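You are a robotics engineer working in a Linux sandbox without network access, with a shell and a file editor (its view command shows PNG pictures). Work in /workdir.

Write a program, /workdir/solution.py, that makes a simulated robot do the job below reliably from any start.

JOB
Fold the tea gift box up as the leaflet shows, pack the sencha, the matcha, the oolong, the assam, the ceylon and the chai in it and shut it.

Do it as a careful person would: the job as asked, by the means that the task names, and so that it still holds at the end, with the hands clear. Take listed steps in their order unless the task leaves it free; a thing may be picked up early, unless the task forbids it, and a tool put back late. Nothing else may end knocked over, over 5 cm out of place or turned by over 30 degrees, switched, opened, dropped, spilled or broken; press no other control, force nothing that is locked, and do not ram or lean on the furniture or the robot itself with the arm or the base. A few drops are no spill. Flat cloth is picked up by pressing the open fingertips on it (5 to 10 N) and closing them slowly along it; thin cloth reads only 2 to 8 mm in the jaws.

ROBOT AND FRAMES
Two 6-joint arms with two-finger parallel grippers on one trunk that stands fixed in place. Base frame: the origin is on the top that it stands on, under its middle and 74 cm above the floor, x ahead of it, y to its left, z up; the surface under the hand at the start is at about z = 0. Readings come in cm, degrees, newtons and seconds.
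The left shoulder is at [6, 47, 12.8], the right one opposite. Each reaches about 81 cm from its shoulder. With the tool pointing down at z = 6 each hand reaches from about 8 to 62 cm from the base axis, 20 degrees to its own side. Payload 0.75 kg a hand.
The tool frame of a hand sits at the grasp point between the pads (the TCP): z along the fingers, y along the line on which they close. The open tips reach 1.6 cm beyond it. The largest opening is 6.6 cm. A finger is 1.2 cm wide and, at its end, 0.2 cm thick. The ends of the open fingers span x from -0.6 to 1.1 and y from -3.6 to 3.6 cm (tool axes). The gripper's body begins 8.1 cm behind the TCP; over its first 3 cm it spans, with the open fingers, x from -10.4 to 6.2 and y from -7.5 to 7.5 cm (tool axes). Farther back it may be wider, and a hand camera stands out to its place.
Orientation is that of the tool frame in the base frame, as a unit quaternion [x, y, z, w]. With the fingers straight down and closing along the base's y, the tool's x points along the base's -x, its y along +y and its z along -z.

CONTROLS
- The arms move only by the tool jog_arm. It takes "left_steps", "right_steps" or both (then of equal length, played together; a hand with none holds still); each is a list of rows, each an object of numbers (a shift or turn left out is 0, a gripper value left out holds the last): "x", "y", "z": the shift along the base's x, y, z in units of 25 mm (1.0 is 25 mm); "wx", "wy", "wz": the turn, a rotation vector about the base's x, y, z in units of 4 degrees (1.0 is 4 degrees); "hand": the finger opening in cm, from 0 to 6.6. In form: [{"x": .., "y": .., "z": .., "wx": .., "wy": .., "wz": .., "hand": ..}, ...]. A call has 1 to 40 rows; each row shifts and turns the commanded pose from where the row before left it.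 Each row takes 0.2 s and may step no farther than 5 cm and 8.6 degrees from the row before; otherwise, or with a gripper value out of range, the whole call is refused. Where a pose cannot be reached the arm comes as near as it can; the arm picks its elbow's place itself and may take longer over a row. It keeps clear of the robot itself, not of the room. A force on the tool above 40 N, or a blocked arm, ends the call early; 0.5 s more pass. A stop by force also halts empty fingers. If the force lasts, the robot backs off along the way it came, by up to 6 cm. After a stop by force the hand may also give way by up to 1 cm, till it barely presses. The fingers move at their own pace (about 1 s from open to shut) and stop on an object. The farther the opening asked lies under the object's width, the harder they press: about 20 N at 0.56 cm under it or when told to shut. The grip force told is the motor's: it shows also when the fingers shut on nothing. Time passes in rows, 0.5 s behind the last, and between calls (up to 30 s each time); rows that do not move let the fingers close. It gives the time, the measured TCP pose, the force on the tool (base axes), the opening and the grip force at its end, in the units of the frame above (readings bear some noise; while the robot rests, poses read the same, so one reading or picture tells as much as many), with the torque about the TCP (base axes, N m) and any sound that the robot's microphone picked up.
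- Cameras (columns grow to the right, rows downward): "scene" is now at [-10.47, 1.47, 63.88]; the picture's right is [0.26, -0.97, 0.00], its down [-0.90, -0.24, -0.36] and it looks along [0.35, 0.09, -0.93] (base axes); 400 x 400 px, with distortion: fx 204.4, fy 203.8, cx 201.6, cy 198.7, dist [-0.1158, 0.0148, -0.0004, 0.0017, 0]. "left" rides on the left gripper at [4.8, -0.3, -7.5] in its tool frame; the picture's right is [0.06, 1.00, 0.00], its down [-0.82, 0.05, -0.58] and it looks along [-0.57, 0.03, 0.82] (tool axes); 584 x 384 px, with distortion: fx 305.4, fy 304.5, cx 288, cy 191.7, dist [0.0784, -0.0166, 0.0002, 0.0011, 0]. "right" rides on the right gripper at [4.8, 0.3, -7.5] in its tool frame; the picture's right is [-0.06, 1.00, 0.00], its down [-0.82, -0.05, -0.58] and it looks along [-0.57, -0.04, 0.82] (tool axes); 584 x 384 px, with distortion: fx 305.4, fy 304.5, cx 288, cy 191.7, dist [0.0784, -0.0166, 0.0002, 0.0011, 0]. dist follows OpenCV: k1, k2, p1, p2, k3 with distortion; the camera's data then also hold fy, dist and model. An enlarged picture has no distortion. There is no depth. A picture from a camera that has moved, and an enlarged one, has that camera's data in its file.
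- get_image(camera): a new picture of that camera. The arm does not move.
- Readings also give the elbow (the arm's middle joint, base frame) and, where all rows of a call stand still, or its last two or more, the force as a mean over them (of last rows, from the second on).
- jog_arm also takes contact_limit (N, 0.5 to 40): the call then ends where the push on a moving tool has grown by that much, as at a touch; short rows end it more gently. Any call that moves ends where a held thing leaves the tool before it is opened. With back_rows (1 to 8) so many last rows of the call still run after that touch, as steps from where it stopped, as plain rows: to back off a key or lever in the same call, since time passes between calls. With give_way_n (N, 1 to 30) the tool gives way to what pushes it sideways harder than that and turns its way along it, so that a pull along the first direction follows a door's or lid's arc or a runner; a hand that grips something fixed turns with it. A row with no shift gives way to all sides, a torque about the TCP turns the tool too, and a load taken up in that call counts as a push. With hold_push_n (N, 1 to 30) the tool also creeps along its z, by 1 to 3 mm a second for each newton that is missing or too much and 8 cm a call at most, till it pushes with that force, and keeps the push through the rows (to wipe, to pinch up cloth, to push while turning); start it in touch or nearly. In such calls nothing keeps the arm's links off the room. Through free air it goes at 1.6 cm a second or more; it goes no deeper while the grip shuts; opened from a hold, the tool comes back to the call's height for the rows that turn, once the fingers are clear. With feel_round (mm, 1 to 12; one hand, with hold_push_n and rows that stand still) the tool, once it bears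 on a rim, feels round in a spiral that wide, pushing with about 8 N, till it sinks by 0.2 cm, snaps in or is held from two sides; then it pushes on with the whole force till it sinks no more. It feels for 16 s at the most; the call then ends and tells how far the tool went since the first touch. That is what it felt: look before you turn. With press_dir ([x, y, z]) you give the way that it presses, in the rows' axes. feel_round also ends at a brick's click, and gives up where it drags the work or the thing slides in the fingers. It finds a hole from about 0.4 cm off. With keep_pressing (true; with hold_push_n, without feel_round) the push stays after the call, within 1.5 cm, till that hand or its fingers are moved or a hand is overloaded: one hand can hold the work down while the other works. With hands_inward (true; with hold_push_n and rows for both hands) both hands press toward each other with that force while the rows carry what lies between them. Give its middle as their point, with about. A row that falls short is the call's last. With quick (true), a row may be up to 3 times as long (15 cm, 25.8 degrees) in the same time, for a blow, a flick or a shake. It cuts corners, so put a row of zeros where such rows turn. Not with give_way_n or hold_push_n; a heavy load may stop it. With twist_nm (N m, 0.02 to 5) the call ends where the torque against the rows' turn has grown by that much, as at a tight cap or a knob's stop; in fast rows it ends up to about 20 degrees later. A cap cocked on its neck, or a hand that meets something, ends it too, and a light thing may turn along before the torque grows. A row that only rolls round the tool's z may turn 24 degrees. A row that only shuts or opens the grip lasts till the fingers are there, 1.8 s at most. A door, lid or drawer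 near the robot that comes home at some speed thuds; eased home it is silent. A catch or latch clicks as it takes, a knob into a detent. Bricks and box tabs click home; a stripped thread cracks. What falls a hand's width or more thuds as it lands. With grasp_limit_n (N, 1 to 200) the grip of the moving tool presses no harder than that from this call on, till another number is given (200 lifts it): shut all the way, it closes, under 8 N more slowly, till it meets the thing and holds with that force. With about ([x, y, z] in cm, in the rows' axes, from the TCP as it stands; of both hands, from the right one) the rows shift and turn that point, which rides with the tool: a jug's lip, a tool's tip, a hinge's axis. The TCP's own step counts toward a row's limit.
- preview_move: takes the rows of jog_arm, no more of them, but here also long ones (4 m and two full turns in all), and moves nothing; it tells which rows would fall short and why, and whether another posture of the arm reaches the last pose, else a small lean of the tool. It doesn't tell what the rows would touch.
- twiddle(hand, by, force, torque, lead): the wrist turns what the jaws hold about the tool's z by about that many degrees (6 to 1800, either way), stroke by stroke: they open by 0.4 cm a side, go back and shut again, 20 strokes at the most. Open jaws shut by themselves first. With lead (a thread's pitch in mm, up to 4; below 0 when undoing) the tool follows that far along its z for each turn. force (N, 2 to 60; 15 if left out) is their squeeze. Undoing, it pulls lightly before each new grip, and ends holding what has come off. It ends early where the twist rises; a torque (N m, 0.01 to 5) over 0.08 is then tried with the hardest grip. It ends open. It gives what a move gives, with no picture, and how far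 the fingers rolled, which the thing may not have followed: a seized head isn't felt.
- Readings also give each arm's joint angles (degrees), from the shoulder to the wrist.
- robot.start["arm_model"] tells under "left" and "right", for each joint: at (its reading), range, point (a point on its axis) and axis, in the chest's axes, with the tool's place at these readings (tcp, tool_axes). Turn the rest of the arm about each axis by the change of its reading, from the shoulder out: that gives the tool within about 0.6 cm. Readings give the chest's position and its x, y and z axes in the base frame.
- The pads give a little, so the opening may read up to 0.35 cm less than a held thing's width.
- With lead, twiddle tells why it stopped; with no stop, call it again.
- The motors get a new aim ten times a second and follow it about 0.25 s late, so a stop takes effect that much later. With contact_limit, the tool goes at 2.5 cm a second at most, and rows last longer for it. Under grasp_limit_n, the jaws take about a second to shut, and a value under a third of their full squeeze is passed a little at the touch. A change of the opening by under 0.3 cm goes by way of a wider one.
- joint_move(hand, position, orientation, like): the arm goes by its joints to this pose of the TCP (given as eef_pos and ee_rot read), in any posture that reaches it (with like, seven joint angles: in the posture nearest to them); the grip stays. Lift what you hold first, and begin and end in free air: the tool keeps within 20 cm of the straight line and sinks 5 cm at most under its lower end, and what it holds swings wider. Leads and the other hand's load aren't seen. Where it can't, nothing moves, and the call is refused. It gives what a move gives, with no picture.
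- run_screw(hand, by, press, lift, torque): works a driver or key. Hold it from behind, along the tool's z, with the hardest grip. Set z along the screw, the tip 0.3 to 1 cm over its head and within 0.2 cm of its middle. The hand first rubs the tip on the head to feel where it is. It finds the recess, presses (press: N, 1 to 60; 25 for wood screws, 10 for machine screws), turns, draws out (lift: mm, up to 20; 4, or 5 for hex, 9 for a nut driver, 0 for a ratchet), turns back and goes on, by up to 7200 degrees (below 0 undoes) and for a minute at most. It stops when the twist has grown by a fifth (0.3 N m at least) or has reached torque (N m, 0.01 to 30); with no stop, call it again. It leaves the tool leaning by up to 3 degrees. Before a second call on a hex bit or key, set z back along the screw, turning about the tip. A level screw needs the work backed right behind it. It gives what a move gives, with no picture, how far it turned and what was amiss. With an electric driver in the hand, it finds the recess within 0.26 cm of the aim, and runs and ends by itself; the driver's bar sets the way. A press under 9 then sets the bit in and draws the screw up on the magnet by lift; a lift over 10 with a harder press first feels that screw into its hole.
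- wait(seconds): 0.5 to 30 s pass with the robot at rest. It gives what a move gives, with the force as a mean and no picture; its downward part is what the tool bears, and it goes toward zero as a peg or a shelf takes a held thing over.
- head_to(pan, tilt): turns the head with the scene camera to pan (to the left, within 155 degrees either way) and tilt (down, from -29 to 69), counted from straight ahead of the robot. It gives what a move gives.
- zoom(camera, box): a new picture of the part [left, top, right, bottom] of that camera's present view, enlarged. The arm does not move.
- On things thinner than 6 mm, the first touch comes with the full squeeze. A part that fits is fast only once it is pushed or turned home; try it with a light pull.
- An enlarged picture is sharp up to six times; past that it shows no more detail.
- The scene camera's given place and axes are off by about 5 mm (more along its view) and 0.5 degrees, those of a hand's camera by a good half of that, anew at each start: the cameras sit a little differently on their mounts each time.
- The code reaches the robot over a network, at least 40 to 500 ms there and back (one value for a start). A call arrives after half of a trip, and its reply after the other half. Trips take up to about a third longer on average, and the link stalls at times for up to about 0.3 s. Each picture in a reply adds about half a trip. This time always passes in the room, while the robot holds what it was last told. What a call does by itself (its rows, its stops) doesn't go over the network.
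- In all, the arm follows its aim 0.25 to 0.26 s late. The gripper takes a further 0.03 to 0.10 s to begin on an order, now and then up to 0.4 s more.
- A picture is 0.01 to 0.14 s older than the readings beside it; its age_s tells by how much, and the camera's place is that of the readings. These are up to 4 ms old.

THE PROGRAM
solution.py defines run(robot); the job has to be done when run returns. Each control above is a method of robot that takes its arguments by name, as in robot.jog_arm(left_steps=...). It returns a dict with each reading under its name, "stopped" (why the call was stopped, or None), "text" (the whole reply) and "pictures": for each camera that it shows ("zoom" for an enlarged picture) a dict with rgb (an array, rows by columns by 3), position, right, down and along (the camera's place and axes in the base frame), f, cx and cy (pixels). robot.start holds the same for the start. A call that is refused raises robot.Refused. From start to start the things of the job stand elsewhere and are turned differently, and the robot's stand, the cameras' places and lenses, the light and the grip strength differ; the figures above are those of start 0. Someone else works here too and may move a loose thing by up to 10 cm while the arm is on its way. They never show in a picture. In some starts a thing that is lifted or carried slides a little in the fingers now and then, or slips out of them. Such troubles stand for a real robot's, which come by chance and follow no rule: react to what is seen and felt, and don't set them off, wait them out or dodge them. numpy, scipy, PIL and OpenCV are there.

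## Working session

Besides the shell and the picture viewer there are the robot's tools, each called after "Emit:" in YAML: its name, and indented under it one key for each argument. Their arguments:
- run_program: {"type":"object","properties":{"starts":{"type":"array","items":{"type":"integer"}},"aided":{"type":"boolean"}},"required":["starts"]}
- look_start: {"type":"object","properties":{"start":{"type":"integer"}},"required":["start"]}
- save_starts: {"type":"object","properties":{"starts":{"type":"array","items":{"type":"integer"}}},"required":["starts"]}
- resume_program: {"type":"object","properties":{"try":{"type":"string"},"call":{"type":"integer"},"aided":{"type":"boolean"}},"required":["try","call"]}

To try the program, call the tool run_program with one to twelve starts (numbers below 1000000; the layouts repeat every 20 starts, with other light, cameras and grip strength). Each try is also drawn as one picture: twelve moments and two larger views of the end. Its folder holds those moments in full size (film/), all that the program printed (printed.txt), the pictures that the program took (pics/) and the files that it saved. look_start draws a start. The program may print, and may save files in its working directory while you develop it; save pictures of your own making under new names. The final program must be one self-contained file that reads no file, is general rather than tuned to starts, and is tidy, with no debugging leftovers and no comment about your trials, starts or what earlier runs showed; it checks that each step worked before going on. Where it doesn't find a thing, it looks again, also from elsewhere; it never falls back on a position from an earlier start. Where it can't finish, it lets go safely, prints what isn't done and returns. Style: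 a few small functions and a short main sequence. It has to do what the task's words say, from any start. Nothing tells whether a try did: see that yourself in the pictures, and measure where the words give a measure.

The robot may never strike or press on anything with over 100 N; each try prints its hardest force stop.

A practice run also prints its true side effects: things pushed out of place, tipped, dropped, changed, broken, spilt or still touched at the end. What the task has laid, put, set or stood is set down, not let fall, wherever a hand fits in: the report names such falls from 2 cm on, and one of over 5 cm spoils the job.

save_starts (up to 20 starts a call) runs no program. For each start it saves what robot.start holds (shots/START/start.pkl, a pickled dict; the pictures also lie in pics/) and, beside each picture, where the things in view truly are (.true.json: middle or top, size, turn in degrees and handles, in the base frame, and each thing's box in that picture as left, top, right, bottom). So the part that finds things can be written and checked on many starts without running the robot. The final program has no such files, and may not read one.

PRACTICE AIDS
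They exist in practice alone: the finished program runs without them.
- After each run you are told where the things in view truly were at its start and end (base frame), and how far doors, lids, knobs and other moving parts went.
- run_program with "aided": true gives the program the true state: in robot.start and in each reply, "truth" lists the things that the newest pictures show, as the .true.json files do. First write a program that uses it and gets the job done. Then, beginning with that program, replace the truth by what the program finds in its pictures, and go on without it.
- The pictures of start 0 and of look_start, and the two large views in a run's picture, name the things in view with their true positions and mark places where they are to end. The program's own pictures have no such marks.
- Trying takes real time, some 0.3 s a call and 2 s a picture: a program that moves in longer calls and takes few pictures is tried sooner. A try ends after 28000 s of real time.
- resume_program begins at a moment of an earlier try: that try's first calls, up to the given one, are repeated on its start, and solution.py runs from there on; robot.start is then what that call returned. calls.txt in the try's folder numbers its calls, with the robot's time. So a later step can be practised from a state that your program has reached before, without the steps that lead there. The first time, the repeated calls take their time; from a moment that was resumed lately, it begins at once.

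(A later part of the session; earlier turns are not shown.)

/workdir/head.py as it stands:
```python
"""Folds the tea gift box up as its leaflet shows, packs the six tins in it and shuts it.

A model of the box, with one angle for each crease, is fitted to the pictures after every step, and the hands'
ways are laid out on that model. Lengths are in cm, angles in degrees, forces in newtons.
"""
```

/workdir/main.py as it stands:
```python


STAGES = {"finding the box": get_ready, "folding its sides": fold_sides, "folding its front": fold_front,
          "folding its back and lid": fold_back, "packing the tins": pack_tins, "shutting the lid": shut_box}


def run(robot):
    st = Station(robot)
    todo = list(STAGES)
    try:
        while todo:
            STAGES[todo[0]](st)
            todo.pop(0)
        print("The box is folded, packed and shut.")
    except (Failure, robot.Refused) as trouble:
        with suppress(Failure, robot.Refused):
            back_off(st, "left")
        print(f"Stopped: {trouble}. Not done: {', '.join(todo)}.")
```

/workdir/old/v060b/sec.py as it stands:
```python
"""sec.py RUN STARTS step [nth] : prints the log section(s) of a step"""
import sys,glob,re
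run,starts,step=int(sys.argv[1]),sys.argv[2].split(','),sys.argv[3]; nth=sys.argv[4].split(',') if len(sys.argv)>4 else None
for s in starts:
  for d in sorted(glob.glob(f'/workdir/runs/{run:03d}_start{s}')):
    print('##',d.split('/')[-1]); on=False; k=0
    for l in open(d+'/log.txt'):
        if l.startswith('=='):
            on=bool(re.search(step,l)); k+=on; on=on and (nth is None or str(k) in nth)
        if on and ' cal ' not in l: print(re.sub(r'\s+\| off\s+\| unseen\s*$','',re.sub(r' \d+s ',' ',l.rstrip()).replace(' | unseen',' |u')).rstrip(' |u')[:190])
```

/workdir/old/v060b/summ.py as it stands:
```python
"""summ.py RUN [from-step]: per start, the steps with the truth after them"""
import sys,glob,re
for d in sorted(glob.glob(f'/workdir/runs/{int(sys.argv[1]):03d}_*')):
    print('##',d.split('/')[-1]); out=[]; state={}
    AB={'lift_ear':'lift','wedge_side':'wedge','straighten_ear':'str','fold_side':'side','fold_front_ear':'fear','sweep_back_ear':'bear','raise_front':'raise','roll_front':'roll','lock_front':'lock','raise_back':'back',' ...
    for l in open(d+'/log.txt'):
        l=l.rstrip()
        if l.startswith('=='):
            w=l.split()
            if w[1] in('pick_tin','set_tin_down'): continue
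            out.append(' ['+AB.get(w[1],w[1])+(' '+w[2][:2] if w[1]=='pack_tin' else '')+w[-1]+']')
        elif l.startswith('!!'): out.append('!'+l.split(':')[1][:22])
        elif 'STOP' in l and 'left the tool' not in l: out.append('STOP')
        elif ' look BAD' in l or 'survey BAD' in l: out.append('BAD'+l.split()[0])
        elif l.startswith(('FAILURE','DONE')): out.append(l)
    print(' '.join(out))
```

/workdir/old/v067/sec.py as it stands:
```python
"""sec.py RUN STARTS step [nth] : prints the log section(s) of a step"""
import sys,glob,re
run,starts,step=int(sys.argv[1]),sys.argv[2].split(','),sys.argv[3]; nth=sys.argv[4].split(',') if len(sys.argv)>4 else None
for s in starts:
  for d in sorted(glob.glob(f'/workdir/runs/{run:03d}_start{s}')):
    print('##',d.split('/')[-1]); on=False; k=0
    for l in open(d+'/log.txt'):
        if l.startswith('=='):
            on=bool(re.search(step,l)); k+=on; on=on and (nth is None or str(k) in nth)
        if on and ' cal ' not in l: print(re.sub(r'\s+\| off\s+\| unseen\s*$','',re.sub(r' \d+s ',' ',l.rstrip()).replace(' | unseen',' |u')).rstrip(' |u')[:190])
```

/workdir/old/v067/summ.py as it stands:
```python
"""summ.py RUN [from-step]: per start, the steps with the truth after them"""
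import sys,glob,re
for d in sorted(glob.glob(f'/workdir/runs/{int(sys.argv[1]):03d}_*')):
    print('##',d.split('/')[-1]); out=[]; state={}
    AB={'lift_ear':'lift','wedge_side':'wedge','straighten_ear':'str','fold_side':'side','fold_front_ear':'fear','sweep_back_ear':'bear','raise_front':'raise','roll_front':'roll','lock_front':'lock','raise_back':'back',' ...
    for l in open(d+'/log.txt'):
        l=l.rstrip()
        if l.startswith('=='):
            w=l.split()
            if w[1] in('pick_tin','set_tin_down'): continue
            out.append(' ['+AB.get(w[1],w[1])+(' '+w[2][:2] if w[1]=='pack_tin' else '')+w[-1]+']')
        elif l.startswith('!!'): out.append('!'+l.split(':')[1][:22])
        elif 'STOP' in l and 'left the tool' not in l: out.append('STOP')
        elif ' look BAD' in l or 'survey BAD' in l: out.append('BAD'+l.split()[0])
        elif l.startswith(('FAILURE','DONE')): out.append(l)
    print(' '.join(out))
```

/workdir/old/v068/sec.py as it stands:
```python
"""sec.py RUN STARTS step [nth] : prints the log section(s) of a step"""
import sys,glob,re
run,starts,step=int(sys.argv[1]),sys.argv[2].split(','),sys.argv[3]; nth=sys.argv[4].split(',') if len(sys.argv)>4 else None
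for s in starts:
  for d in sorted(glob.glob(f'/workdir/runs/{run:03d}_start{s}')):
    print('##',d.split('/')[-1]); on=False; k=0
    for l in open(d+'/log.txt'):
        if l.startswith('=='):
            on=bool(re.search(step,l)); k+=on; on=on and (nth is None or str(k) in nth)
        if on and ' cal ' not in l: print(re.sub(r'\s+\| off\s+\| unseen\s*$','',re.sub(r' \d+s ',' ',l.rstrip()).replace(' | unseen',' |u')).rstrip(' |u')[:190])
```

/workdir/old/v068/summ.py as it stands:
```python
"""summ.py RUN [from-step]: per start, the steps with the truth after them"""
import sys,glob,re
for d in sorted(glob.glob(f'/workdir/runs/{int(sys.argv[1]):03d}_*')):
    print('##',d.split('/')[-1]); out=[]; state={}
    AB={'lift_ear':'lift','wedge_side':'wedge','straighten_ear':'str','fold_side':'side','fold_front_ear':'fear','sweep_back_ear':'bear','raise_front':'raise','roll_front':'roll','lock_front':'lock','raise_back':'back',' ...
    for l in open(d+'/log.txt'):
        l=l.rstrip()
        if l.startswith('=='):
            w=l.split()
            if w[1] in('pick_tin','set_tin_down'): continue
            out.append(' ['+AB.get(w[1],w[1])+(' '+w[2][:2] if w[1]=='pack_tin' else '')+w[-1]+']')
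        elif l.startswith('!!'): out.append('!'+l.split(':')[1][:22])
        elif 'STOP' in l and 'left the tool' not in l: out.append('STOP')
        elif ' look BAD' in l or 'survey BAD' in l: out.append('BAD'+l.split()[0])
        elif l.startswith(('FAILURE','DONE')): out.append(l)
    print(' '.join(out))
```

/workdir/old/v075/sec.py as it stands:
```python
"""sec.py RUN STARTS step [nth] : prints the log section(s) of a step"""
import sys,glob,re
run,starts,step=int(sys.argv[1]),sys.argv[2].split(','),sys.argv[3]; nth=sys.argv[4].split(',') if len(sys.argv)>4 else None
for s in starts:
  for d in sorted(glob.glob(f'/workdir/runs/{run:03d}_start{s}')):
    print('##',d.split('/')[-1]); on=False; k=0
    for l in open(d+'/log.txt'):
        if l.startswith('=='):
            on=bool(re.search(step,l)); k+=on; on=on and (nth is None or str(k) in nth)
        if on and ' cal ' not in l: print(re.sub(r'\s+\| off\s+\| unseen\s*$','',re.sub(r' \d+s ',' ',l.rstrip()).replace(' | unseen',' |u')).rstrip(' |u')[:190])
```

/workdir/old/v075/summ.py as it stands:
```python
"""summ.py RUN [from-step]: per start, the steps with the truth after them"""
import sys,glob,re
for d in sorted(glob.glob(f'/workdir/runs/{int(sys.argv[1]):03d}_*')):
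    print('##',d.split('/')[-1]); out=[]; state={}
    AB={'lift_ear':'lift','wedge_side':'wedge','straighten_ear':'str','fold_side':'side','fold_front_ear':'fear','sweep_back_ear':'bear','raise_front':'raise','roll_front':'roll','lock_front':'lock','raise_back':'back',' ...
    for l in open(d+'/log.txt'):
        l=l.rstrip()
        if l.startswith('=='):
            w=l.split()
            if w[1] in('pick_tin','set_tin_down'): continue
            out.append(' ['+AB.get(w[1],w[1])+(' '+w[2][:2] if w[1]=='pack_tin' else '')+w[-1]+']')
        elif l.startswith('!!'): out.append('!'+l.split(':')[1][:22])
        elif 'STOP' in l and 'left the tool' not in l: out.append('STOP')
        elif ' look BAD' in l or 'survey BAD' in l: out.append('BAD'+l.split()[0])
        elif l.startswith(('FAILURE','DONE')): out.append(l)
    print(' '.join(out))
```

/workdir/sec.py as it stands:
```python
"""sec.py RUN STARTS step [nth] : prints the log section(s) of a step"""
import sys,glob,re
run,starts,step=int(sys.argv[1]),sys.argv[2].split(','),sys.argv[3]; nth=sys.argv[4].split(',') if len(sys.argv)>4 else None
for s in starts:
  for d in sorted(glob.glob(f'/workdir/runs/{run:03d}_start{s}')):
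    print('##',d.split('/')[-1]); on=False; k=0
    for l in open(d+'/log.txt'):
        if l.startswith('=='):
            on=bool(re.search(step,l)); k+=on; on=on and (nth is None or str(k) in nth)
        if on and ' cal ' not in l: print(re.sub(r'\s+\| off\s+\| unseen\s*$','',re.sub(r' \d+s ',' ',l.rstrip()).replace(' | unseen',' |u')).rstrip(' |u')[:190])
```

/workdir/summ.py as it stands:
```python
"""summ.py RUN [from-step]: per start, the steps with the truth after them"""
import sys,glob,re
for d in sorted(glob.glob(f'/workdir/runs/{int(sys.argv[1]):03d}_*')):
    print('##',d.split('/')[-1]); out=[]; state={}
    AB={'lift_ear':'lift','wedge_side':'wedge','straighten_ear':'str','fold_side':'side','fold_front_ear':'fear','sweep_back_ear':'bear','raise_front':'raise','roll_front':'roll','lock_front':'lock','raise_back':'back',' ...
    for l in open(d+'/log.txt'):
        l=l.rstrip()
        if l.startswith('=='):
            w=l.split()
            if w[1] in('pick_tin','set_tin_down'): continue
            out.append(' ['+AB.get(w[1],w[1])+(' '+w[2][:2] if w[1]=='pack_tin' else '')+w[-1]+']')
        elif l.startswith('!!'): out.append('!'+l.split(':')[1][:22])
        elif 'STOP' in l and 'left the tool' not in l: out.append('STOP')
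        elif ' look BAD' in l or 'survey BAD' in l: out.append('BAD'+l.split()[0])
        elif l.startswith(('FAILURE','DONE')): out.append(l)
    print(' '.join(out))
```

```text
start 133: the program ran to its end; ended at 593 s after 280 calls; force stops 0; side effects: none; picture: runs/083_start133/film.png
truly, at the start (base frame, cm): tea gift box middle [16.5, 4.8, 0.2], turned -97.0 degrees; sencha middle [5.3, 27.3, 1.0], turned -110.0 degrees; tea gift box inside top [16.6, 4.8, 0.3], turned -97.0 degrees; matcha middle [2.6, -10.8, 1.0], turned -93.0 degrees; oolong middle [12.5, 29.1, 1.0], turned -69.0 degrees; assam middle [10.7, -16.1, 1.0], turned -100.0 degrees; ceylon middle [19.4, 29.3, 1.0], turned -93.0 degrees; chai middle [24.0, -14.8, 1.0], turned -103.0 degrees; orange t-shirt middle [41.0, 52.3, 2.2], its own corners (two of the hem, then the upper outer ends) [[38.7, 57.3, 0.3], [41.6, 51.9, 0.2], [34.8, 49.1, 0.1], [52.5, 56.7, 0.2]], the middle of its top edge [44.5, 47.8, 0.2], 22% lying open; teal shorts middle [16.4, 70.5, 1.8], its own corners (two of the hem, then the upper outer ends) [[10.8, 71.4, 0.1], [20.5, 72.1, 0.1], [27.8, 71.3, 0.2], [20.8, 67.9, 0.1]], the middle of its top edge [28.2, 65.2, 0.6], 41% lying open; tea gift box left back ear middle [26.5, 14.1, 0.2], turned to 0.0 degrees (shut 90.0, open 0.0); tea gift box left lid wing middle [35.1, 12.0, 0.2], turned to 0.0 degrees (shut 90.0, open 0.0)
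truly, at the end (base frame, cm): tea gift box middle [13.5, 8.6, 0.2], turned -96.0 degrees; tea gift box inside top [13.7, 8.6, 0.3], turned -96.0 degrees; tea gift box left side middle [14.3, 16.8, 2.4], turned to 89.4 degrees (shut 90.0, open 0.0); tea gift box left lid wing middle [14.7, 16.0, 2.8], turned to 97.5 degrees (shut 90.0, open 0.0); tea gift box left back ear middle [20.4, 13.6, 2.4], turned to 89.6 degrees (shut 90.0, open 0.0); orange t-shirt middle [41.0, 52.3, 2.2], its own corners (two of the hem, then the upper outer ends) [[38.7, 57.3, 0.3], [41.6, 51.9, 0.2], [34.8, 49.1, 0.1], [52.5, 56.7, 0.2]], the middle of its top edge [44.5, 47.8, 0.2], 22% lying open; tea gift box back wall middle [20.3, 8.0, 2.4], turned to 87.3 degrees (shut 90.0, open 0.0); tea gift box lid middle [14.2, 8.6, 4.5], turned to 93.9 degrees (shut 90.0, open 0.0); tea gift box right back ear middle [19.3, 2.4, 2.4], turned to 89.6 degrees (shut 90.0, open 0.0); tea gift box right side middle [12.7, 0.5, 2.4], turned to 89.4 degrees (shut 90.0, open 0.0); tea gift box right lid wing middle [13.3, 1.2, 2.8], turned to 97.8 degrees (shut 90.0, open 0.0); tea gift box wall top middle [7.2, 9.3, 4.7], turned to 84.4 degrees (shut 90.0, open 0.0); tea gift box lid flap middle [8.0, 9.2, 2.6], turned to 85.7 degrees (shut 90.0, open 0.0); tea gift box inner wall middle [7.6, 9.2, 2.5], turned to 94.7 degrees (shut 90.0, open 0.0); tea gift box front wall middle [6.9, 9.3, 2.4], turned to 89.4 degrees (shut 90.0, open 0.0); box leaflet middle [52.4, 2.1, 13.3], turned -99.0 degrees
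truly, parts that move: tea gift box left back ear turns from 90 (shut) to 0 (open) degrees: 0 at the start, -27.9 to 94.4 on the way, 89.6 at the end; tea gift box left lid wing turns from 90 (shut) to 0 (open) degrees: 0 at the start, 0 to 172 on the way, 97.5 at the end; tea gift box right side turns from 90 (shut) to 0 (open) degrees: -0 at the start, -0 to 141 on the way, 89.4 at the end; tea gift box left side turns from 90 (shut) to 0 (open) degrees: -0 at the start, -0 to 146.5 on the way, 89.4 at the end; tea gift box right front ear turns from 90 (shut) to 0 (open) degrees: -0 at the start, -13.7 to 104.3 on the way, 89.6 at the end; tea gift box left front ear turns from 90 (shut) to 0 (open) degrees: -0 at the start, -27.9 to 114.9 on the way, 89.6 at the end; tea gift box right back ear turns from 90 (shut) to 0 (open) degrees: 0 at the start, -13.6 to 94.3 on the way, 89.6 at the end; tea gift box front wall turns from 90 (shut) to 0 (open) degrees: -0 at the start, -0 to 90.5 on the way, 89.4 at the end
```

```bash
cd /workdir; python3 summ.py 83
```

```text
## 083_start112
 [wedge#11]  [lift#11]  [str#25]  [side#29]  [seesaw#36]  [side#48]  [fear#58]  [fear#67]  [raise#77]  [roll#92]  [lock#99]  [bear#112]  [bear#119]  [bear#125]  [bear#132]  [back#138]  [flap#150]  [wing#159]  [wing#169]  [tin se#181]  [tin ma#196]  [tin oo#213]  [tin as#228]  [tin ce#243]  [tin ch#258]  [shut#273]  [peek#301] DONE
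## 083_start122
 [wedge#11]  [lift#11]  [lift#19] BAD#26 STOP ! a move was stopped  [back_off#30] BAD#36  [wedge#36] STOP ! a move was stopped  [back_off#39]  [str#45]  [str#50]  [str#54]  [side#58] STOP ! a move was stopped  [back_off#64]  [side#70]  [seesaw#80]  [side#92]  [fear#103]  [fear#112]  [raise#121]  [roll#134]  [lock#142]  [bear#155]  [bear#161]  [back#168]  [flap#180]  [wing#190]  [wing#199]  [wing#208] FAILURE the right wing panel won't fold
## 083_start123
 [wedge#11]  [lift#11]  [str#25]  [side#29]  [seesaw#36]  [side#48]  [fear#59]  [fear#68]  [raise#78]  [roll#90]  [lock#98]  [bear#111]  [bear#117]  [back#124]  [flap#136]  [wing#146]  [wing#156]  [tin se#169]  [tin ma#184]  [tin oo#199]  [tin as#214]  [tin ce#229]  [tin ch#244]  [shut#259]  [peek#286] DONE
## 083_start124
 [wedge#11]  [lift#11]  [str#25]  [side#29]  [seesaw#36]  [side#48]  [fear#59]  [fear#68]  [raise#77]  [roll#90]  [lock#97]  [bear#110]  [bear#116]  [back#123]  [flap#135]  [wing#145]  [wing#154]  [tin se#165]  [tin ma#184]  [tin oo#199]  [tin as#214]  [tin ce#229]  [tin ch#242]  [shut#257]  [peek#285] DONE
## 083_start125
 [wedge#11]  [lift#11]  [lift#19]  [str#32]  [side#36]  [seesaw#44]  [side#56]  [fear#67]  [fear#76]  [raise#85]  [raise#97]  [roll#109] BAD#113  [lock#116]  [bear#129]  [bear#136]  [back#143]  [flap#155]  [wing#164]  [wing#172]  [tin se#182]  [tin ma#197]  [tin oo#212]  [tin as#227]  [tin ce#242]  [tin ch#257]  [shut#272]  [peek#300] DONE
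## 083_start126
 [wedge#11]  [lift#11]  [str#25]  [side#29]  [seesaw#36]  [side#48]  [fear#59]  [fear#68]  [raise#77]  [roll#89]  [lock#97]  [bear#110]  [bear#117]  [back#124]  [flap#136]  [wing#146]  [wing#156]  [wing#165] FAILURE the right wing panel won't fold
## 083_start127
 [wedge#11]  [lift#11]  [str#25]  [side#29]  [seesaw#36]  [side#48]  [fear#59]  [fear#68]  [raise#77]  [roll#89]  [lock#96]  [bear#109]  [bear#115]  [back#122]  [flap#134]  [wing#143]  [wing#152]  [tin se#164]  [tin ma#179]  [tin oo#194]  [tin as#209]  [tin ce#224]  [tin ch#239]  [shut#254]  [peek#282] DONE
## 083_start128
 [wedge#11]  [lift#11]  [str#25]  [side#29]  [seesaw#36]  [side#48]  [fear#59]  [fear#68]  [raise#77]  [roll#92]  [lock#99]  [bear#110]  [bear#116]  [back#122]  [flap#134]  [wing#143]  [wing#152]  [tin se#164]  [tin ma#179]  [tin oo#192]  [tin as#207]  [tin ce#220]  [tin ch#235]  [shut#250]  [peek#278] DONE
## 083_start129
 [wedge#11]  [lift#11]  [lift#19]  [lift#26] ! the left back ear pan  [back_off#33]  [wedge#39]  [lift#39] BAD#52  [str#52]  [side#56]  [seesaw#65]  [side#77]  [fear#88]  [fear#98]  [raise#107]  [roll#120]  [lock#128]  [bear#141]  [bear#148]  [back#155]  [flap#167]  [wing#178]  [wing#188]  [wing#198] FAILURE the right wing panel won't fold
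## 083_start130
 [wedge#11]  [lift#11]  [str#25]  [side#29]  [seesaw#36]  [side#48]  [fear#59]  [fear#68]  [raise#78]  [roll#90]  [lock#97]  [bear#110]  [bear#116]  [back#123]  [flap#135]  [wing#145]  [wing#152]  [tin se#165]  [tin ma#178]  [tin oo#193]  [tin as#208]  [tin ce#223]  [tin ch#236]  [shut#251]  [peek#277] DONE
## 083_start132
 [wedge#11]  [lift#11]  [str#25]  [side#29]  [seesaw#36]  [side#48]  [fear#58]  [fear#67]  [raise#76]  [roll#88]  [lock#95]  [bear#108]  [bear#115]  [back#121]  [flap#133]  [wing#143]  [wing#151]  [tin se#164]  [tin ma#179]  [tin oo#196]  [tin as#211]  [tin ce#226]  [tin ch#241]  [tin as#256]  [shut#270]  [peek#298] DONE
## 083_start133
 [wedge#11]  [lift#11]  [str#25]  [side#29]  [seesaw#36]  [side#48]  [fear#59]  [fear#68]  [raise#77]  [roll#91]  [lock#98]  [bear#111]  [bear#118]  [back#123]  [flap#133]  [wing#142]  [wing#151]  [tin se#161]  [tin ma#176]  [tin oo#191]  [tin as#206]  [tin ce#219]  [tin ch#234]  [shut#249]  [peek#277] DONE
```

```bash
cd /workdir; python3 sec.py 83 122,126,129 'fold_wing' 1,2 | grep -v ' l .*| r ' | cut -c1-130; for s in 112 123 124 125 127 128 130 132 133; do echo $s $(python3 sec.py 83 $s 'fold_wing right' | grep -E ' r 1[5-7]\.[0-9],-(9|10|[345])\.' | cut -c5-100); done
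```

```text
## 083_start122
== fold_wing right #190
#191  r 16.1,-11.5,1.5 e -0.1,0.3,-0.1 F 0,1,3 w3.2
#192  r 16.2,-11.7,1.3 e 0.0,0.1,-0.3 F 2,2,2 w3.2
#193  r 16.1,-11.8,1.2 e -0.1,0.0,-0.4 F 2,3,-1 w3.2
#194  r 16.6,-9.5,2.1 e 0.4,-0.1,0.4 F -5,-5,1 w3.2
#195  l 13.1,3.2,0.5 e 0.1,-0.1,0.2 F 0,-0,19 | x=13.8 RW=14 lid=3
#196  r 16.2,-3.7,0.7 e 0.2,-0.2,-0.7 F -3,-7,3 w3.2 | lid=0 RW=39
#197  r 17.9,-5.9,5.8 e 0.6,-0.4,-0.1 F 3,5,-3 w3.2
#199 look  | off x=0.2
== fold_wing right #199
#200  r 16.4,-11.9,2.2 e 0.2,-0.1,0.6 F 1,0,2 w3.2 | RBE=93
#201  r 16.3,-11.9,1.9 e 0.1,-0.1,0.3 F 0,-1,1 w3.2
#202  r 16.2,-12.0,1.7 e 0.0,-0.1,0.1 F -0,-1,2 w3.2
#203  r 16.3,-9.5,1.6 e 0.1,-0.1,0.0 F -4,-6,0 w3.2 | x=12.8 y=11.1 yaw=1
#204  l 12.9,3.3,0.3 e -0.1,-0.0,-0.0 F -1,1,16 | x=12.6 y=11.7 yaw=-2 LW=2
#205  r 15.8,-3.5,0.7 e -0.2,0.0,-0.7 F -4,-9,7 w3.2
#206  r 17.6,-5.8,4.9 e 0.3,-0.3,-1.0 F -0,1,-4 w3.2 | RW=36
#208 look  | off x=0.2
## 083_start126
== fold_wing right #146
#147  r 16.4,-11.9,1.4 e 0.2,-0.0,-0.2 F 1,0,3 w3.2
#148  r 16.3,-11.9,1.3 e 0.1,-0.1,-0.4 F 3,-0,4 w3.2
#149  r 16.3,-11.9,1.3 e 0.1,-0.1,-0.4 F 5,2,4 w3.1
#150  r 16.2,-9.4,1.8 e -0.0,0.1,0.2 F -4,-6,1 w3.2
#151  l 13.3,3.0,0.5 e 0.3,-0.3,0.2 F 1,-1,16 | RW=15 lid=3
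#152  l 13.3,3.0,0.5 e 0.3,-0.3,0.2 F 3,-3,18
#153  r 15.5,-3.4,0.8 e -0.5,0.1,-0.6 F -3,-6,5 w3.2 | lid=0 RW=48
#154  r 17.2,-5.6,5.4 e -0.1,-0.1,-0.6 F 1,1,-4 w3.2
#156 look  | off
== fold_wing right #156
#157  r 16.0,-11.7,1.7 e -0.2,0.1,0.1 F 1,1,2 w3.2
#158  r 15.9,-11.8,1.5 e -0.3,0.0,-0.1 F 2,2,1 w3.2
#159  r 15.9,-11.9,1.5 e -0.3,-0.0,-0.2 F -2,-1,0 w3.2
#160  r 16.8,-9.5,2.0 e 0.6,-0.1,0.3 F -5,-6,1 w3.2 | x=13.0 y=10.2 yaw=1
#161  l 13.1,3.3,0.3 e 0.1,-0.0,-0.0 F 0,-0,17 | x=12.8 y=10.7 yaw=-1 RW=61
#162  r 16.0,-3.5,0.8 e 0.0,-0.0,-0.6 F -5,-8,4 w3.2 | RW=48
#163  r 17.6,-5.8,5.3 e 0.4,-0.3,-0.6 F 1,2,-3 w3.2
#165 look  | off
## 083_start129
== fold_wing right #178
#179  r 16.2,-11.6,1.6 e -0.0,0.2,-0.0 F 2,1,3 w3.2
#180  r 16.2,-11.7,1.5 e -0.0,0.2,-0.2 F 2,3,0 w3.2
#181  r 16.1,-11.9,1.1 e -0.1,-0.1,-0.5 F 5,3,-0 w3.2
#182  r 16.3,-9.4,2.0 e 0.1,0.1,0.3 F -5,-5,1 w3.2
#183  l 13.1,3.2,0.3 e 0.1,-0.1,0.0 F 3,-3,15 | y=9.5 RW=11 lid=4
#184  l 13.1,3.2,0.2 e 0.1,-0.1,-0.1 F 1,-1,16 | RW=13
#185  r 15.7,-3.5,0.7 e -0.3,-0.0,-0.7 F -4,-6,2 w3.2 | lid=0 RW=40
#186  r 17.3,-5.7,5.3 e 0.0,-0.1,-0.6 F 1,2,-4 w3.2
#188 look  | off x=0.1
== fold_wing right #188
#189  r 16.2,-11.7,2.0 e -0.0,0.1,0.3 F 1,2,2 w3.2
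#190  r 16.3,-11.7,1.8 e 0.1,0.1,0.1 F 2,1,1 w3.2 | x=12.4 y=9.9
#191  r 16.3,-11.8,1.6 e 0.1,0.0,-0.0 F 1,1,2 w3.2
#192  r 16.6,-9.5,1.7 e 0.4,-0.1,0.1 F -5,-5,2 w3.2 | x=12.1 y=10.4 yaw=1
#193  l 12.8,3.3,-0.0 e -0.2,0.0,-0.3 F 3,-3,10 | x=11.9 y=11.0 yaw=-1
#194  l 12.8,3.3,-0.0 e -0.2,0.0,-0.3 F 3,-4,15
#195  r 15.8,-3.5,0.7 e -0.2,0.0,-0.7 F -5,-8,5 w3.2
#196  r 17.3,-5.7,5.0 e 0.1,-0.2,-0.9 F 0,0,-4 w3.2 | RW=37
#198 look  | off  |u RW=37
112 r 16.1,-9.5,1.5 e -0.1,-0.1,-0.1 F -4,-5,2 w3.2 | x=13.6 RW=1 r 16.3,-3.9,1.1 e 0.3,-0.4,-0.3 F -6,-16,18 w3.2 | y=10.2 yaw=-3 RW=172 r 17.5,-5.9,4.6 e 0.2,-0.4,-1.4 F 1,2,-4 w3.2 | RW=99
123 r 16.8,-9.7,1.6 e 0.6,-0.3,-0.0 F -4,-6,1 w3.2 r 16.2,-3.6,1.1 e 0.2,-0.2,-0.3 F -7,-14,13 w3.2 | yaw=-3 RW=172 lid=0 r 17.8,-5.9,4.9 e 0.6,-0.4,-1.0 F 1,2,-3 w3.2 | RW=100
124 r 16.4,-9.4,1.7 e 0.2,0.0,0.1 F -3,-5,2 w3.2 r 15.8,-3.9,0.9 e -0.2,-0.4,-0.5 F -7,-15,13 w3.2 | x=13.5 yaw=-5 RW=172 lid=0
125 r 16.3,-9.6,1.4 e 0.1,-0.1,-0.2 F -5,-6,2 w3.2 | yaw=-3 RW=1 r 15.9,-3.9,1.2 e -0.1,-0.5,-0.2 F -8,-19,18 w3.2 | yaw=-2 RW=172
127 r 16.3,-9.4,1.8 e 0.1,0.0,0.1 F -4,-5,2 w3.2 r 15.6,-3.8,1.1 e -0.4,-0.3,-0.3 F -4,-12,16 w3.2 | y=9.0 RW=172 lid=0 r 17.3,-5.9,4.9 e -0.0,-0.4,-1.0 F 1,3,-4 w3.2 | RW=99
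128 r 16.6,-9.4,1.8 e 0.4,0.0,0.1 F -4,-5,2 w3.2 r 15.9,-3.9,1.2 e -0.1,-0.4,-0.3 F -4,-11,13 w3.2 | yaw=-3 RW=172 lid=0
130 r 16.4,-9.5,1.5 e 0.2,-0.1,-0.1 F -4,-6,1 w3.2 r 16.0,-3.8,1.0 e -0.0,-0.3,-0.4 F -6,-13,16 w3.2 | RW=172 lid=0
132 r 16.4,-9.4,1.7 e 0.2,0.0,0.1 F -3,-5,2 w3.2 r 15.8,-3.5,1.3 e -0.2,-0.0,-0.1 F -4,-11,14 w3.2 | y=9.0 RW=172 lid=0 r 17.4,-5.8,5.0 e 0.1,-0.3,-0.9 F 2,4,-4 w3.2 | RW=99
133 r 16.7,-9.3,1.9 e 0.5,0.2,0.2 F -4,-4,1 w3.2 | yaw=-3 r 16.0,-3.7,1.2 e -0.0,-0.3,-0.2 F -8,-15,14 w3.2 | RW=172 lid=0
```

```bash
cd /workdir; python3 sec.py 83 122,129 'wedge|lift_ear|back_off|straighten' 1,2,3,4,5,6,7,8,9 | cut -c1-170; python3 sec.py 83 122 'fold_side left' 1 | cut -c1-170
```

```text
## 083_start122
== wedge_side left #11
== lift_ear left #11
#12  r 3.2,-3.0,0.3 e -0.3,-0.0,-0.0 F 1,5,21 | l 9.3,9.6,1.9 e 0.0,0.0,-0.3 F 0,1,3
#13  r 3.2,-3.0,0.3 e -0.3,-0.0,-0.0 F 2,6,24
#15  l 9.3,9.6,1.2 e 0.0,0.0,0.1 F -1,5,18
#16  l 9.2,9.0,1.2 e 0.2,-0.1,0.1 F -2,14,7
#17  l 4.5,6.6,3.9 e -3.4,-2.0,-0.5 F 3,-3,-2 | x=16.5 y=5.2 LBE=6
#18  l 11.2,13.1,2.5 e 0.2,0.1,-0.2 F -5,2,1 w3.2
#19 look  | off LBE=-4
== lift_ear left #19
#20  l 9.1,9.4,1.9 e -0.2,-0.1,-0.2 F 1,-0,2
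#22  l 9.2,9.4,1.1 e -0.0,-0.1,0.1 F 2,2,13
#23  l 9.1,8.9,1.1 e 0.1,-0.1,0.1 F -3,16,6
#24  l 4.7,6.7,3.9 e -3.2,-1.9,-0.4 F 5,-5,-3 | LBE=99
#25  l 11.0,12.9,2.7 e 0.0,-0.1,0.0 F -5,2,1 w3.2 | LBE=44
#26 look BAD  | off LBE=-12
#27  l 11.0,12.8,2.6 e -0.0,-0.2,-0.0 F 1,-1,0 w3.2
#29  l 5.9,10.9,1.3 e 0.9,0.2,0.1 F 10,-0,1 w3.2 | LBE=129
  STOP stopped in row 14 (right hand): the force on the tool passed its limit at 40 N (the readings are from after the stop); the commanded pose is now the m
#30  l 3.5,9.1,4.0 e 0.0,0.0,0.0 F -2,3,1 w3.2 | x=15.0 y=4.6 yaw=8 LBE=109 LS=23
!! wedge_side left: a move was stopped
== back_off left #30
#31  l 5.5,12.1,10.4 e 0.1,-0.4,-0.1 F 0,-0,-3 w5.2 | LBE=69
#32  r 3.3,-5.8,7.0 e 0.1,0.1,-0.3 F 3,7,-2 w3.2 | y=3.8 yaw=10
#33  l 7.3,29.8,12.2 e 0.1,-0.1,0.2 F 4,-1,0 w5.2 | r 8.3,-27.8,12.4 e -0.2,0.2,0.4 F 4,5,0 w3.2
#36 look BAD  | off LBE=-39 LS=-4
== wedge_side left #36
#37  r 2.9,-2.9,0.3 e -0.6,0.1,-0.0 F -2,-3,25 | l 10.9,13.0,2.0 e -0.1,-0.0,-0.6 F 1,-1,3 w3.2 | yaw=9
  STOP stopped in row 11 (left hand): the force on the tool passed its limit at 40 N (the readings are from after the stop); the commanded pose is now the me
#39  l 9.8,11.3,1.3 e 0.0,0.0,0.0 F -2,0,-1 w3.2
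!! wedge_side left: a move was stopped
== back_off left #39
#40  l 13.6,15.0,6.6 e 0.2,-0.1,-0.1 F 0,0,-4 w5.2
#41  r 3.9,-5.8,7.1 e -0.0,0.2,0.0 F 3,6,-2 w3.2 | y=3.2 yaw=11
#42  l 14.3,29.2,12.3 e 0.3,-0.1,0.3 F 4,-2,0 w5.2 | r 5.1,-27.7,12.5 e 0.0,0.3,0.5 F 5,4,-0 w3.2
#45 look  | off
== straighten_ear left #45
#46  r 3.0,-2.7,0.3 e -0.5,0.3,-0.0 F -0,1,25 | y=3.4 yaw=10
#47  l 7.2,9.2,3.4 e -0.1,-0.2,-0.2 F -2,3,4 w3.6
#48  l 7.5,9.3,3.4 e 0.1,-0.2,-0.2 F 1,0,0 w0.2
#49  l 9.2,10.6,6.5 e 0.0,0.0,-0.2 F -0,-1,-4 w2.6 | yaw=11 LBE=17 LS=43
#50 look  | off yaw=1
== straighten_ear left #50
#50
#51  l 9.0,9.2,2.3 e -0.1,-0.2,-0.3 F -2,3,0 w3.6
#52  l 8.9,9.2,2.3 e -0.2,-0.2,-0.2 F -0,1,-1 w0.2
#53  l 9.3,10.7,6.5 e 0.1,0.2,-0.3 F -1,0,-4 w2.6 | LBE=11 LS=45
#54 look  | off yaw=1 LS=-2
== straighten_ear left #54
#54
#55  l 9.1,9.6,2.0 e -0.0,-0.0,-0.2 F -1,4,2 w3.6
#56  l 9.1,9.5,2.1 e -0.1,-0.1,-0.2 F -2,4,4 w0.2 | LS=42
#57  l 9.4,10.8,6.6 e 0.2,0.2,-0.1 F -0,1,-5 w2.6 | LS=46
#58 look  | off yaw=1 LBE=-1 LS=-2
## 083_start129
== wedge_side left #11
== lift_ear left #11
#12  r 3.2,-3.1,0.1 e -0.3,-0.1,-0.2 F 3,7,18 | l 9.3,9.8,1.9 e 0.0,0.2,-0.2 F 1,-1,2
#13  r 3.2,-3.1,0.1 e -0.3,-0.1,-0.2 F 4,9,24
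#15  l 9.3,9.8,0.9 e 0.1,0.3,-0.1 F 1,1,3
#16  l 9.0,9.1,1.0 e 0.0,0.0,-0.0 F 1,10,1
#17  l 5.4,7.2,4.0 e -2.6,-1.5,-0.2 F 1,-2,-4 | y=7.2 yaw=4
#18  l 11.1,13.0,2.8 e 0.1,-0.0,0.2 F -4,2,0 w3.2
#19 look  | off yaw=-1
== lift_ear left #19
#20  l 9.1,9.5,1.9 e -0.1,-0.0,-0.2 F 1,-0,3
#22  l 9.0,9.5,0.8 e -0.2,-0.0,-0.2 F 1,1,4
#23  l 9.0,9.1,0.9 e 0.0,0.0,-0.1 F 1,13,1
#24  l 5.4,7.2,3.9 e -2.7,-1.5,-0.3 F 1,-1,-5 | x=16.2 y=7.0 LBE=2
#25  l 11.1,13.0,2.6 e 0.1,-0.0,-0.0 F -4,3,1 w3.2
#26 look  | off
== lift_ear left #26
#27  l 9.0,9.6,2.0 e -0.2,0.0,-0.1 F 1,-1,3
#29  l 9.0,9.5,0.9 e -0.2,-0.0,-0.1 F 1,0,3
#30  l 9.2,9.0,1.0 e 0.2,-0.1,-0.0 F 1,12,2
#31  l 5.3,7.1,4.1 e -2.8,-1.5,-0.3 F 1,-0,-5
#32  l 10.9,12.9,2.6 e -0.1,-0.1,-0.0 F -4,2,1 w3.2
#33 look  | off yaw=-1
!! wedge_side left: the left back ear panel won't fold
== back_off left #33
#34  l 14.7,17.0,7.8 e -0.0,0.1,-0.2 F -1,-1,-5 w5.2
#35  r 4.6,-5.9,6.5 e 0.0,-0.2,-0.6 F 3,8,-2 w3.2 | y=6.7
#36  l 9.5,26.3,12.2 e 0.2,-0.0,0.2 F 5,-2,1 w5.2 | r 5.9,-32.0,12.7 e 0.2,-0.4,0.7 F 3,2,0 w3.2
#39 look  | off LBE=1
== wedge_side left #39
== lift_ear left #39
#40  r 3.2,-2.7,0.1 e -0.3,0.3,-0.2 F 2,3,32 | l 9.2,9.6,1.6 e -0.1,0.0,-0.6 F 1,-0,4 | y=6.9
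#42  l 9.1,9.4,0.8 e -0.1,-0.1,-0.2 F 1,4,16
#43  l 9.1,9.0,0.8 e 0.1,-0.0,-0.3 F -1,16,9
#44  l 7.2,8.2,3.5 e -1.0,-0.5,-0.6 F 2,3,-4 | LBE=61 LS=6
#45  l 11.0,13.0,2.3 e 0.0,0.0,-0.4 F -4,3,1 w3.2 | LBE=29 LS=2
#46 look  | off LBE=-7
#47  l 10.9,13.1,2.3 e -0.1,0.1,-0.3 F -5,3,0 w3.2
#49  l 5.8,10.9,1.0 e 0.8,0.2,-0.3 F 10,-0,-1 w3.2 | LBE=34 LS=4
#50  l 1.2,7.3,3.8 e 0.5,0.2,-0.4 F 0,8,-0 w3.3 | x=15.8 y=6.7 yaw=7 LS=88 LBE=29
#51  l 2.3,9.8,8.2 e -0.2,0.1,-0.2 F -0,-1,-4 w3.2 | LS=48
#52 look BAD  | off LBE=-9 LS=-2
== straighten_ear left #52
#52
#53  l 9.1,9.1,2.5 e 0.1,-0.2,-0.1 F -2,4,2 w3.6
#54  l 9.2,9.0,2.4 e 0.2,-0.2,-0.2 F 0,-0,1 w0.2 | LBE=21
#55  l 9.1,10.7,6.6 e -0.1,0.2,-0.2 F -0,-1,-5 w2.6 | yaw=8 LBE=4
#56 look  | off
## 083_start122
== fold_side left #58
#58
#59 look  | off yaw=1 LS=-2
#60  l 0.5,12.4,2.7 e 0.1,0.2,-0.4 F 1,-1,2 w3.2
#61  l 0.5,12.4,2.7 e 0.1,0.1,-0.4 F 1,-1,1 w3.2
#62  l 0.5,12.4,2.8 e 0.1,0.2,-0.3 F 1,-2,0 w3.2
#63  l 0.4,9.8,3.5 e -0.0,-0.2,0.4 F -1,5,1 w3.2
  STOP stopped in row 13 (right hand): the force on the tool passed its limit at 40 N (the readings are from after the stop); the commanded pose is now the m
#64  l 0.1,5.4,3.3 e 0.0,0.0,0.0 F 0,-5,-1 w3.2 | y=1.9 yaw=14 LS=99 LBE=2
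!! fold_side left: a move was stopped
```

```bash
cd /workdir && ls && wc -l head.py base.py vis.py see.py find.py tins.py arm.py job.py main.py && cat final.sh mk.sh
```

```text
__pycache__
arm.py
base.py
cal.pkl
chk.py
clr.py
dbg.py
e1.py
e2.py
e3.py
e4.py
e5.py
ev.py
fake.py
final.sh
find.py
finger.pkl
head.py
job.py
lab.py
log.txt
main.py
mk.sh
mont.py
old
ov.py
pics
ps.py
runs
sec.py
see.py
shots
solution.py
start0
summ.py
tins.py
tools.py
vis.py
vw.py
wrap.py
    5 head.py
   52 base.py
  224 vis.py
  107 see.py
   21 find.py
   46 tins.py
  291 arm.py
  779 job.py
   18 main.py
 1543 total
#!/bin/bash
cd /workdir
cat head.py base.py vis.py see.py find.py tins.py arm.py job.py main.py | grep -v PEEKS | python3 -c "
import sys,re
s=sys.stdin.read()
s=re.sub(r'\n+(# -{60}.*)\n+(?=def |class )',r'\n\n\n\1\n\n\n',s)
s=re.sub(r'\n+(# -{60}.*)\n+(?=[A-Z])',r'\n\n\n\1\n\n',s)
s=re.sub(r'\n{4,}','\n\n\n',s)
sys.stdout.write(s.rstrip()+'\n')" > solution.py
python3 -m py_compile solution.py
#!/bin/bash
# mk.sh [-r RUN CALL] 'python statements for main(st)' : build a dev solution.py (optionally with a resumed state)
cd /workdir
if [ "$1" = "-r" ]; then R=$2; C=$3; shift 3; fi
cat base.py vis.py see.py find.py tins.py arm.py job.py dbg.py > solution.py
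if [ -f "$1" ]; then cat "$1" >> solution.py; else printf 'def main(st):\n    %s\n' "$1" >> solution.py; fi
if [ -n "$R" ]; then python3 - <<PY >> solution.py
import pickle,base64,glob
d=pickle.load(open(sorted(glob.glob('/workdir/runs/$R*/snaps.pkl'),key=len)[0],'rb'))
print('STATE=',repr(($C,base64.b64encode(d[$C]).decode())))
PY
fi
python3 -m py_compile solution.py
```

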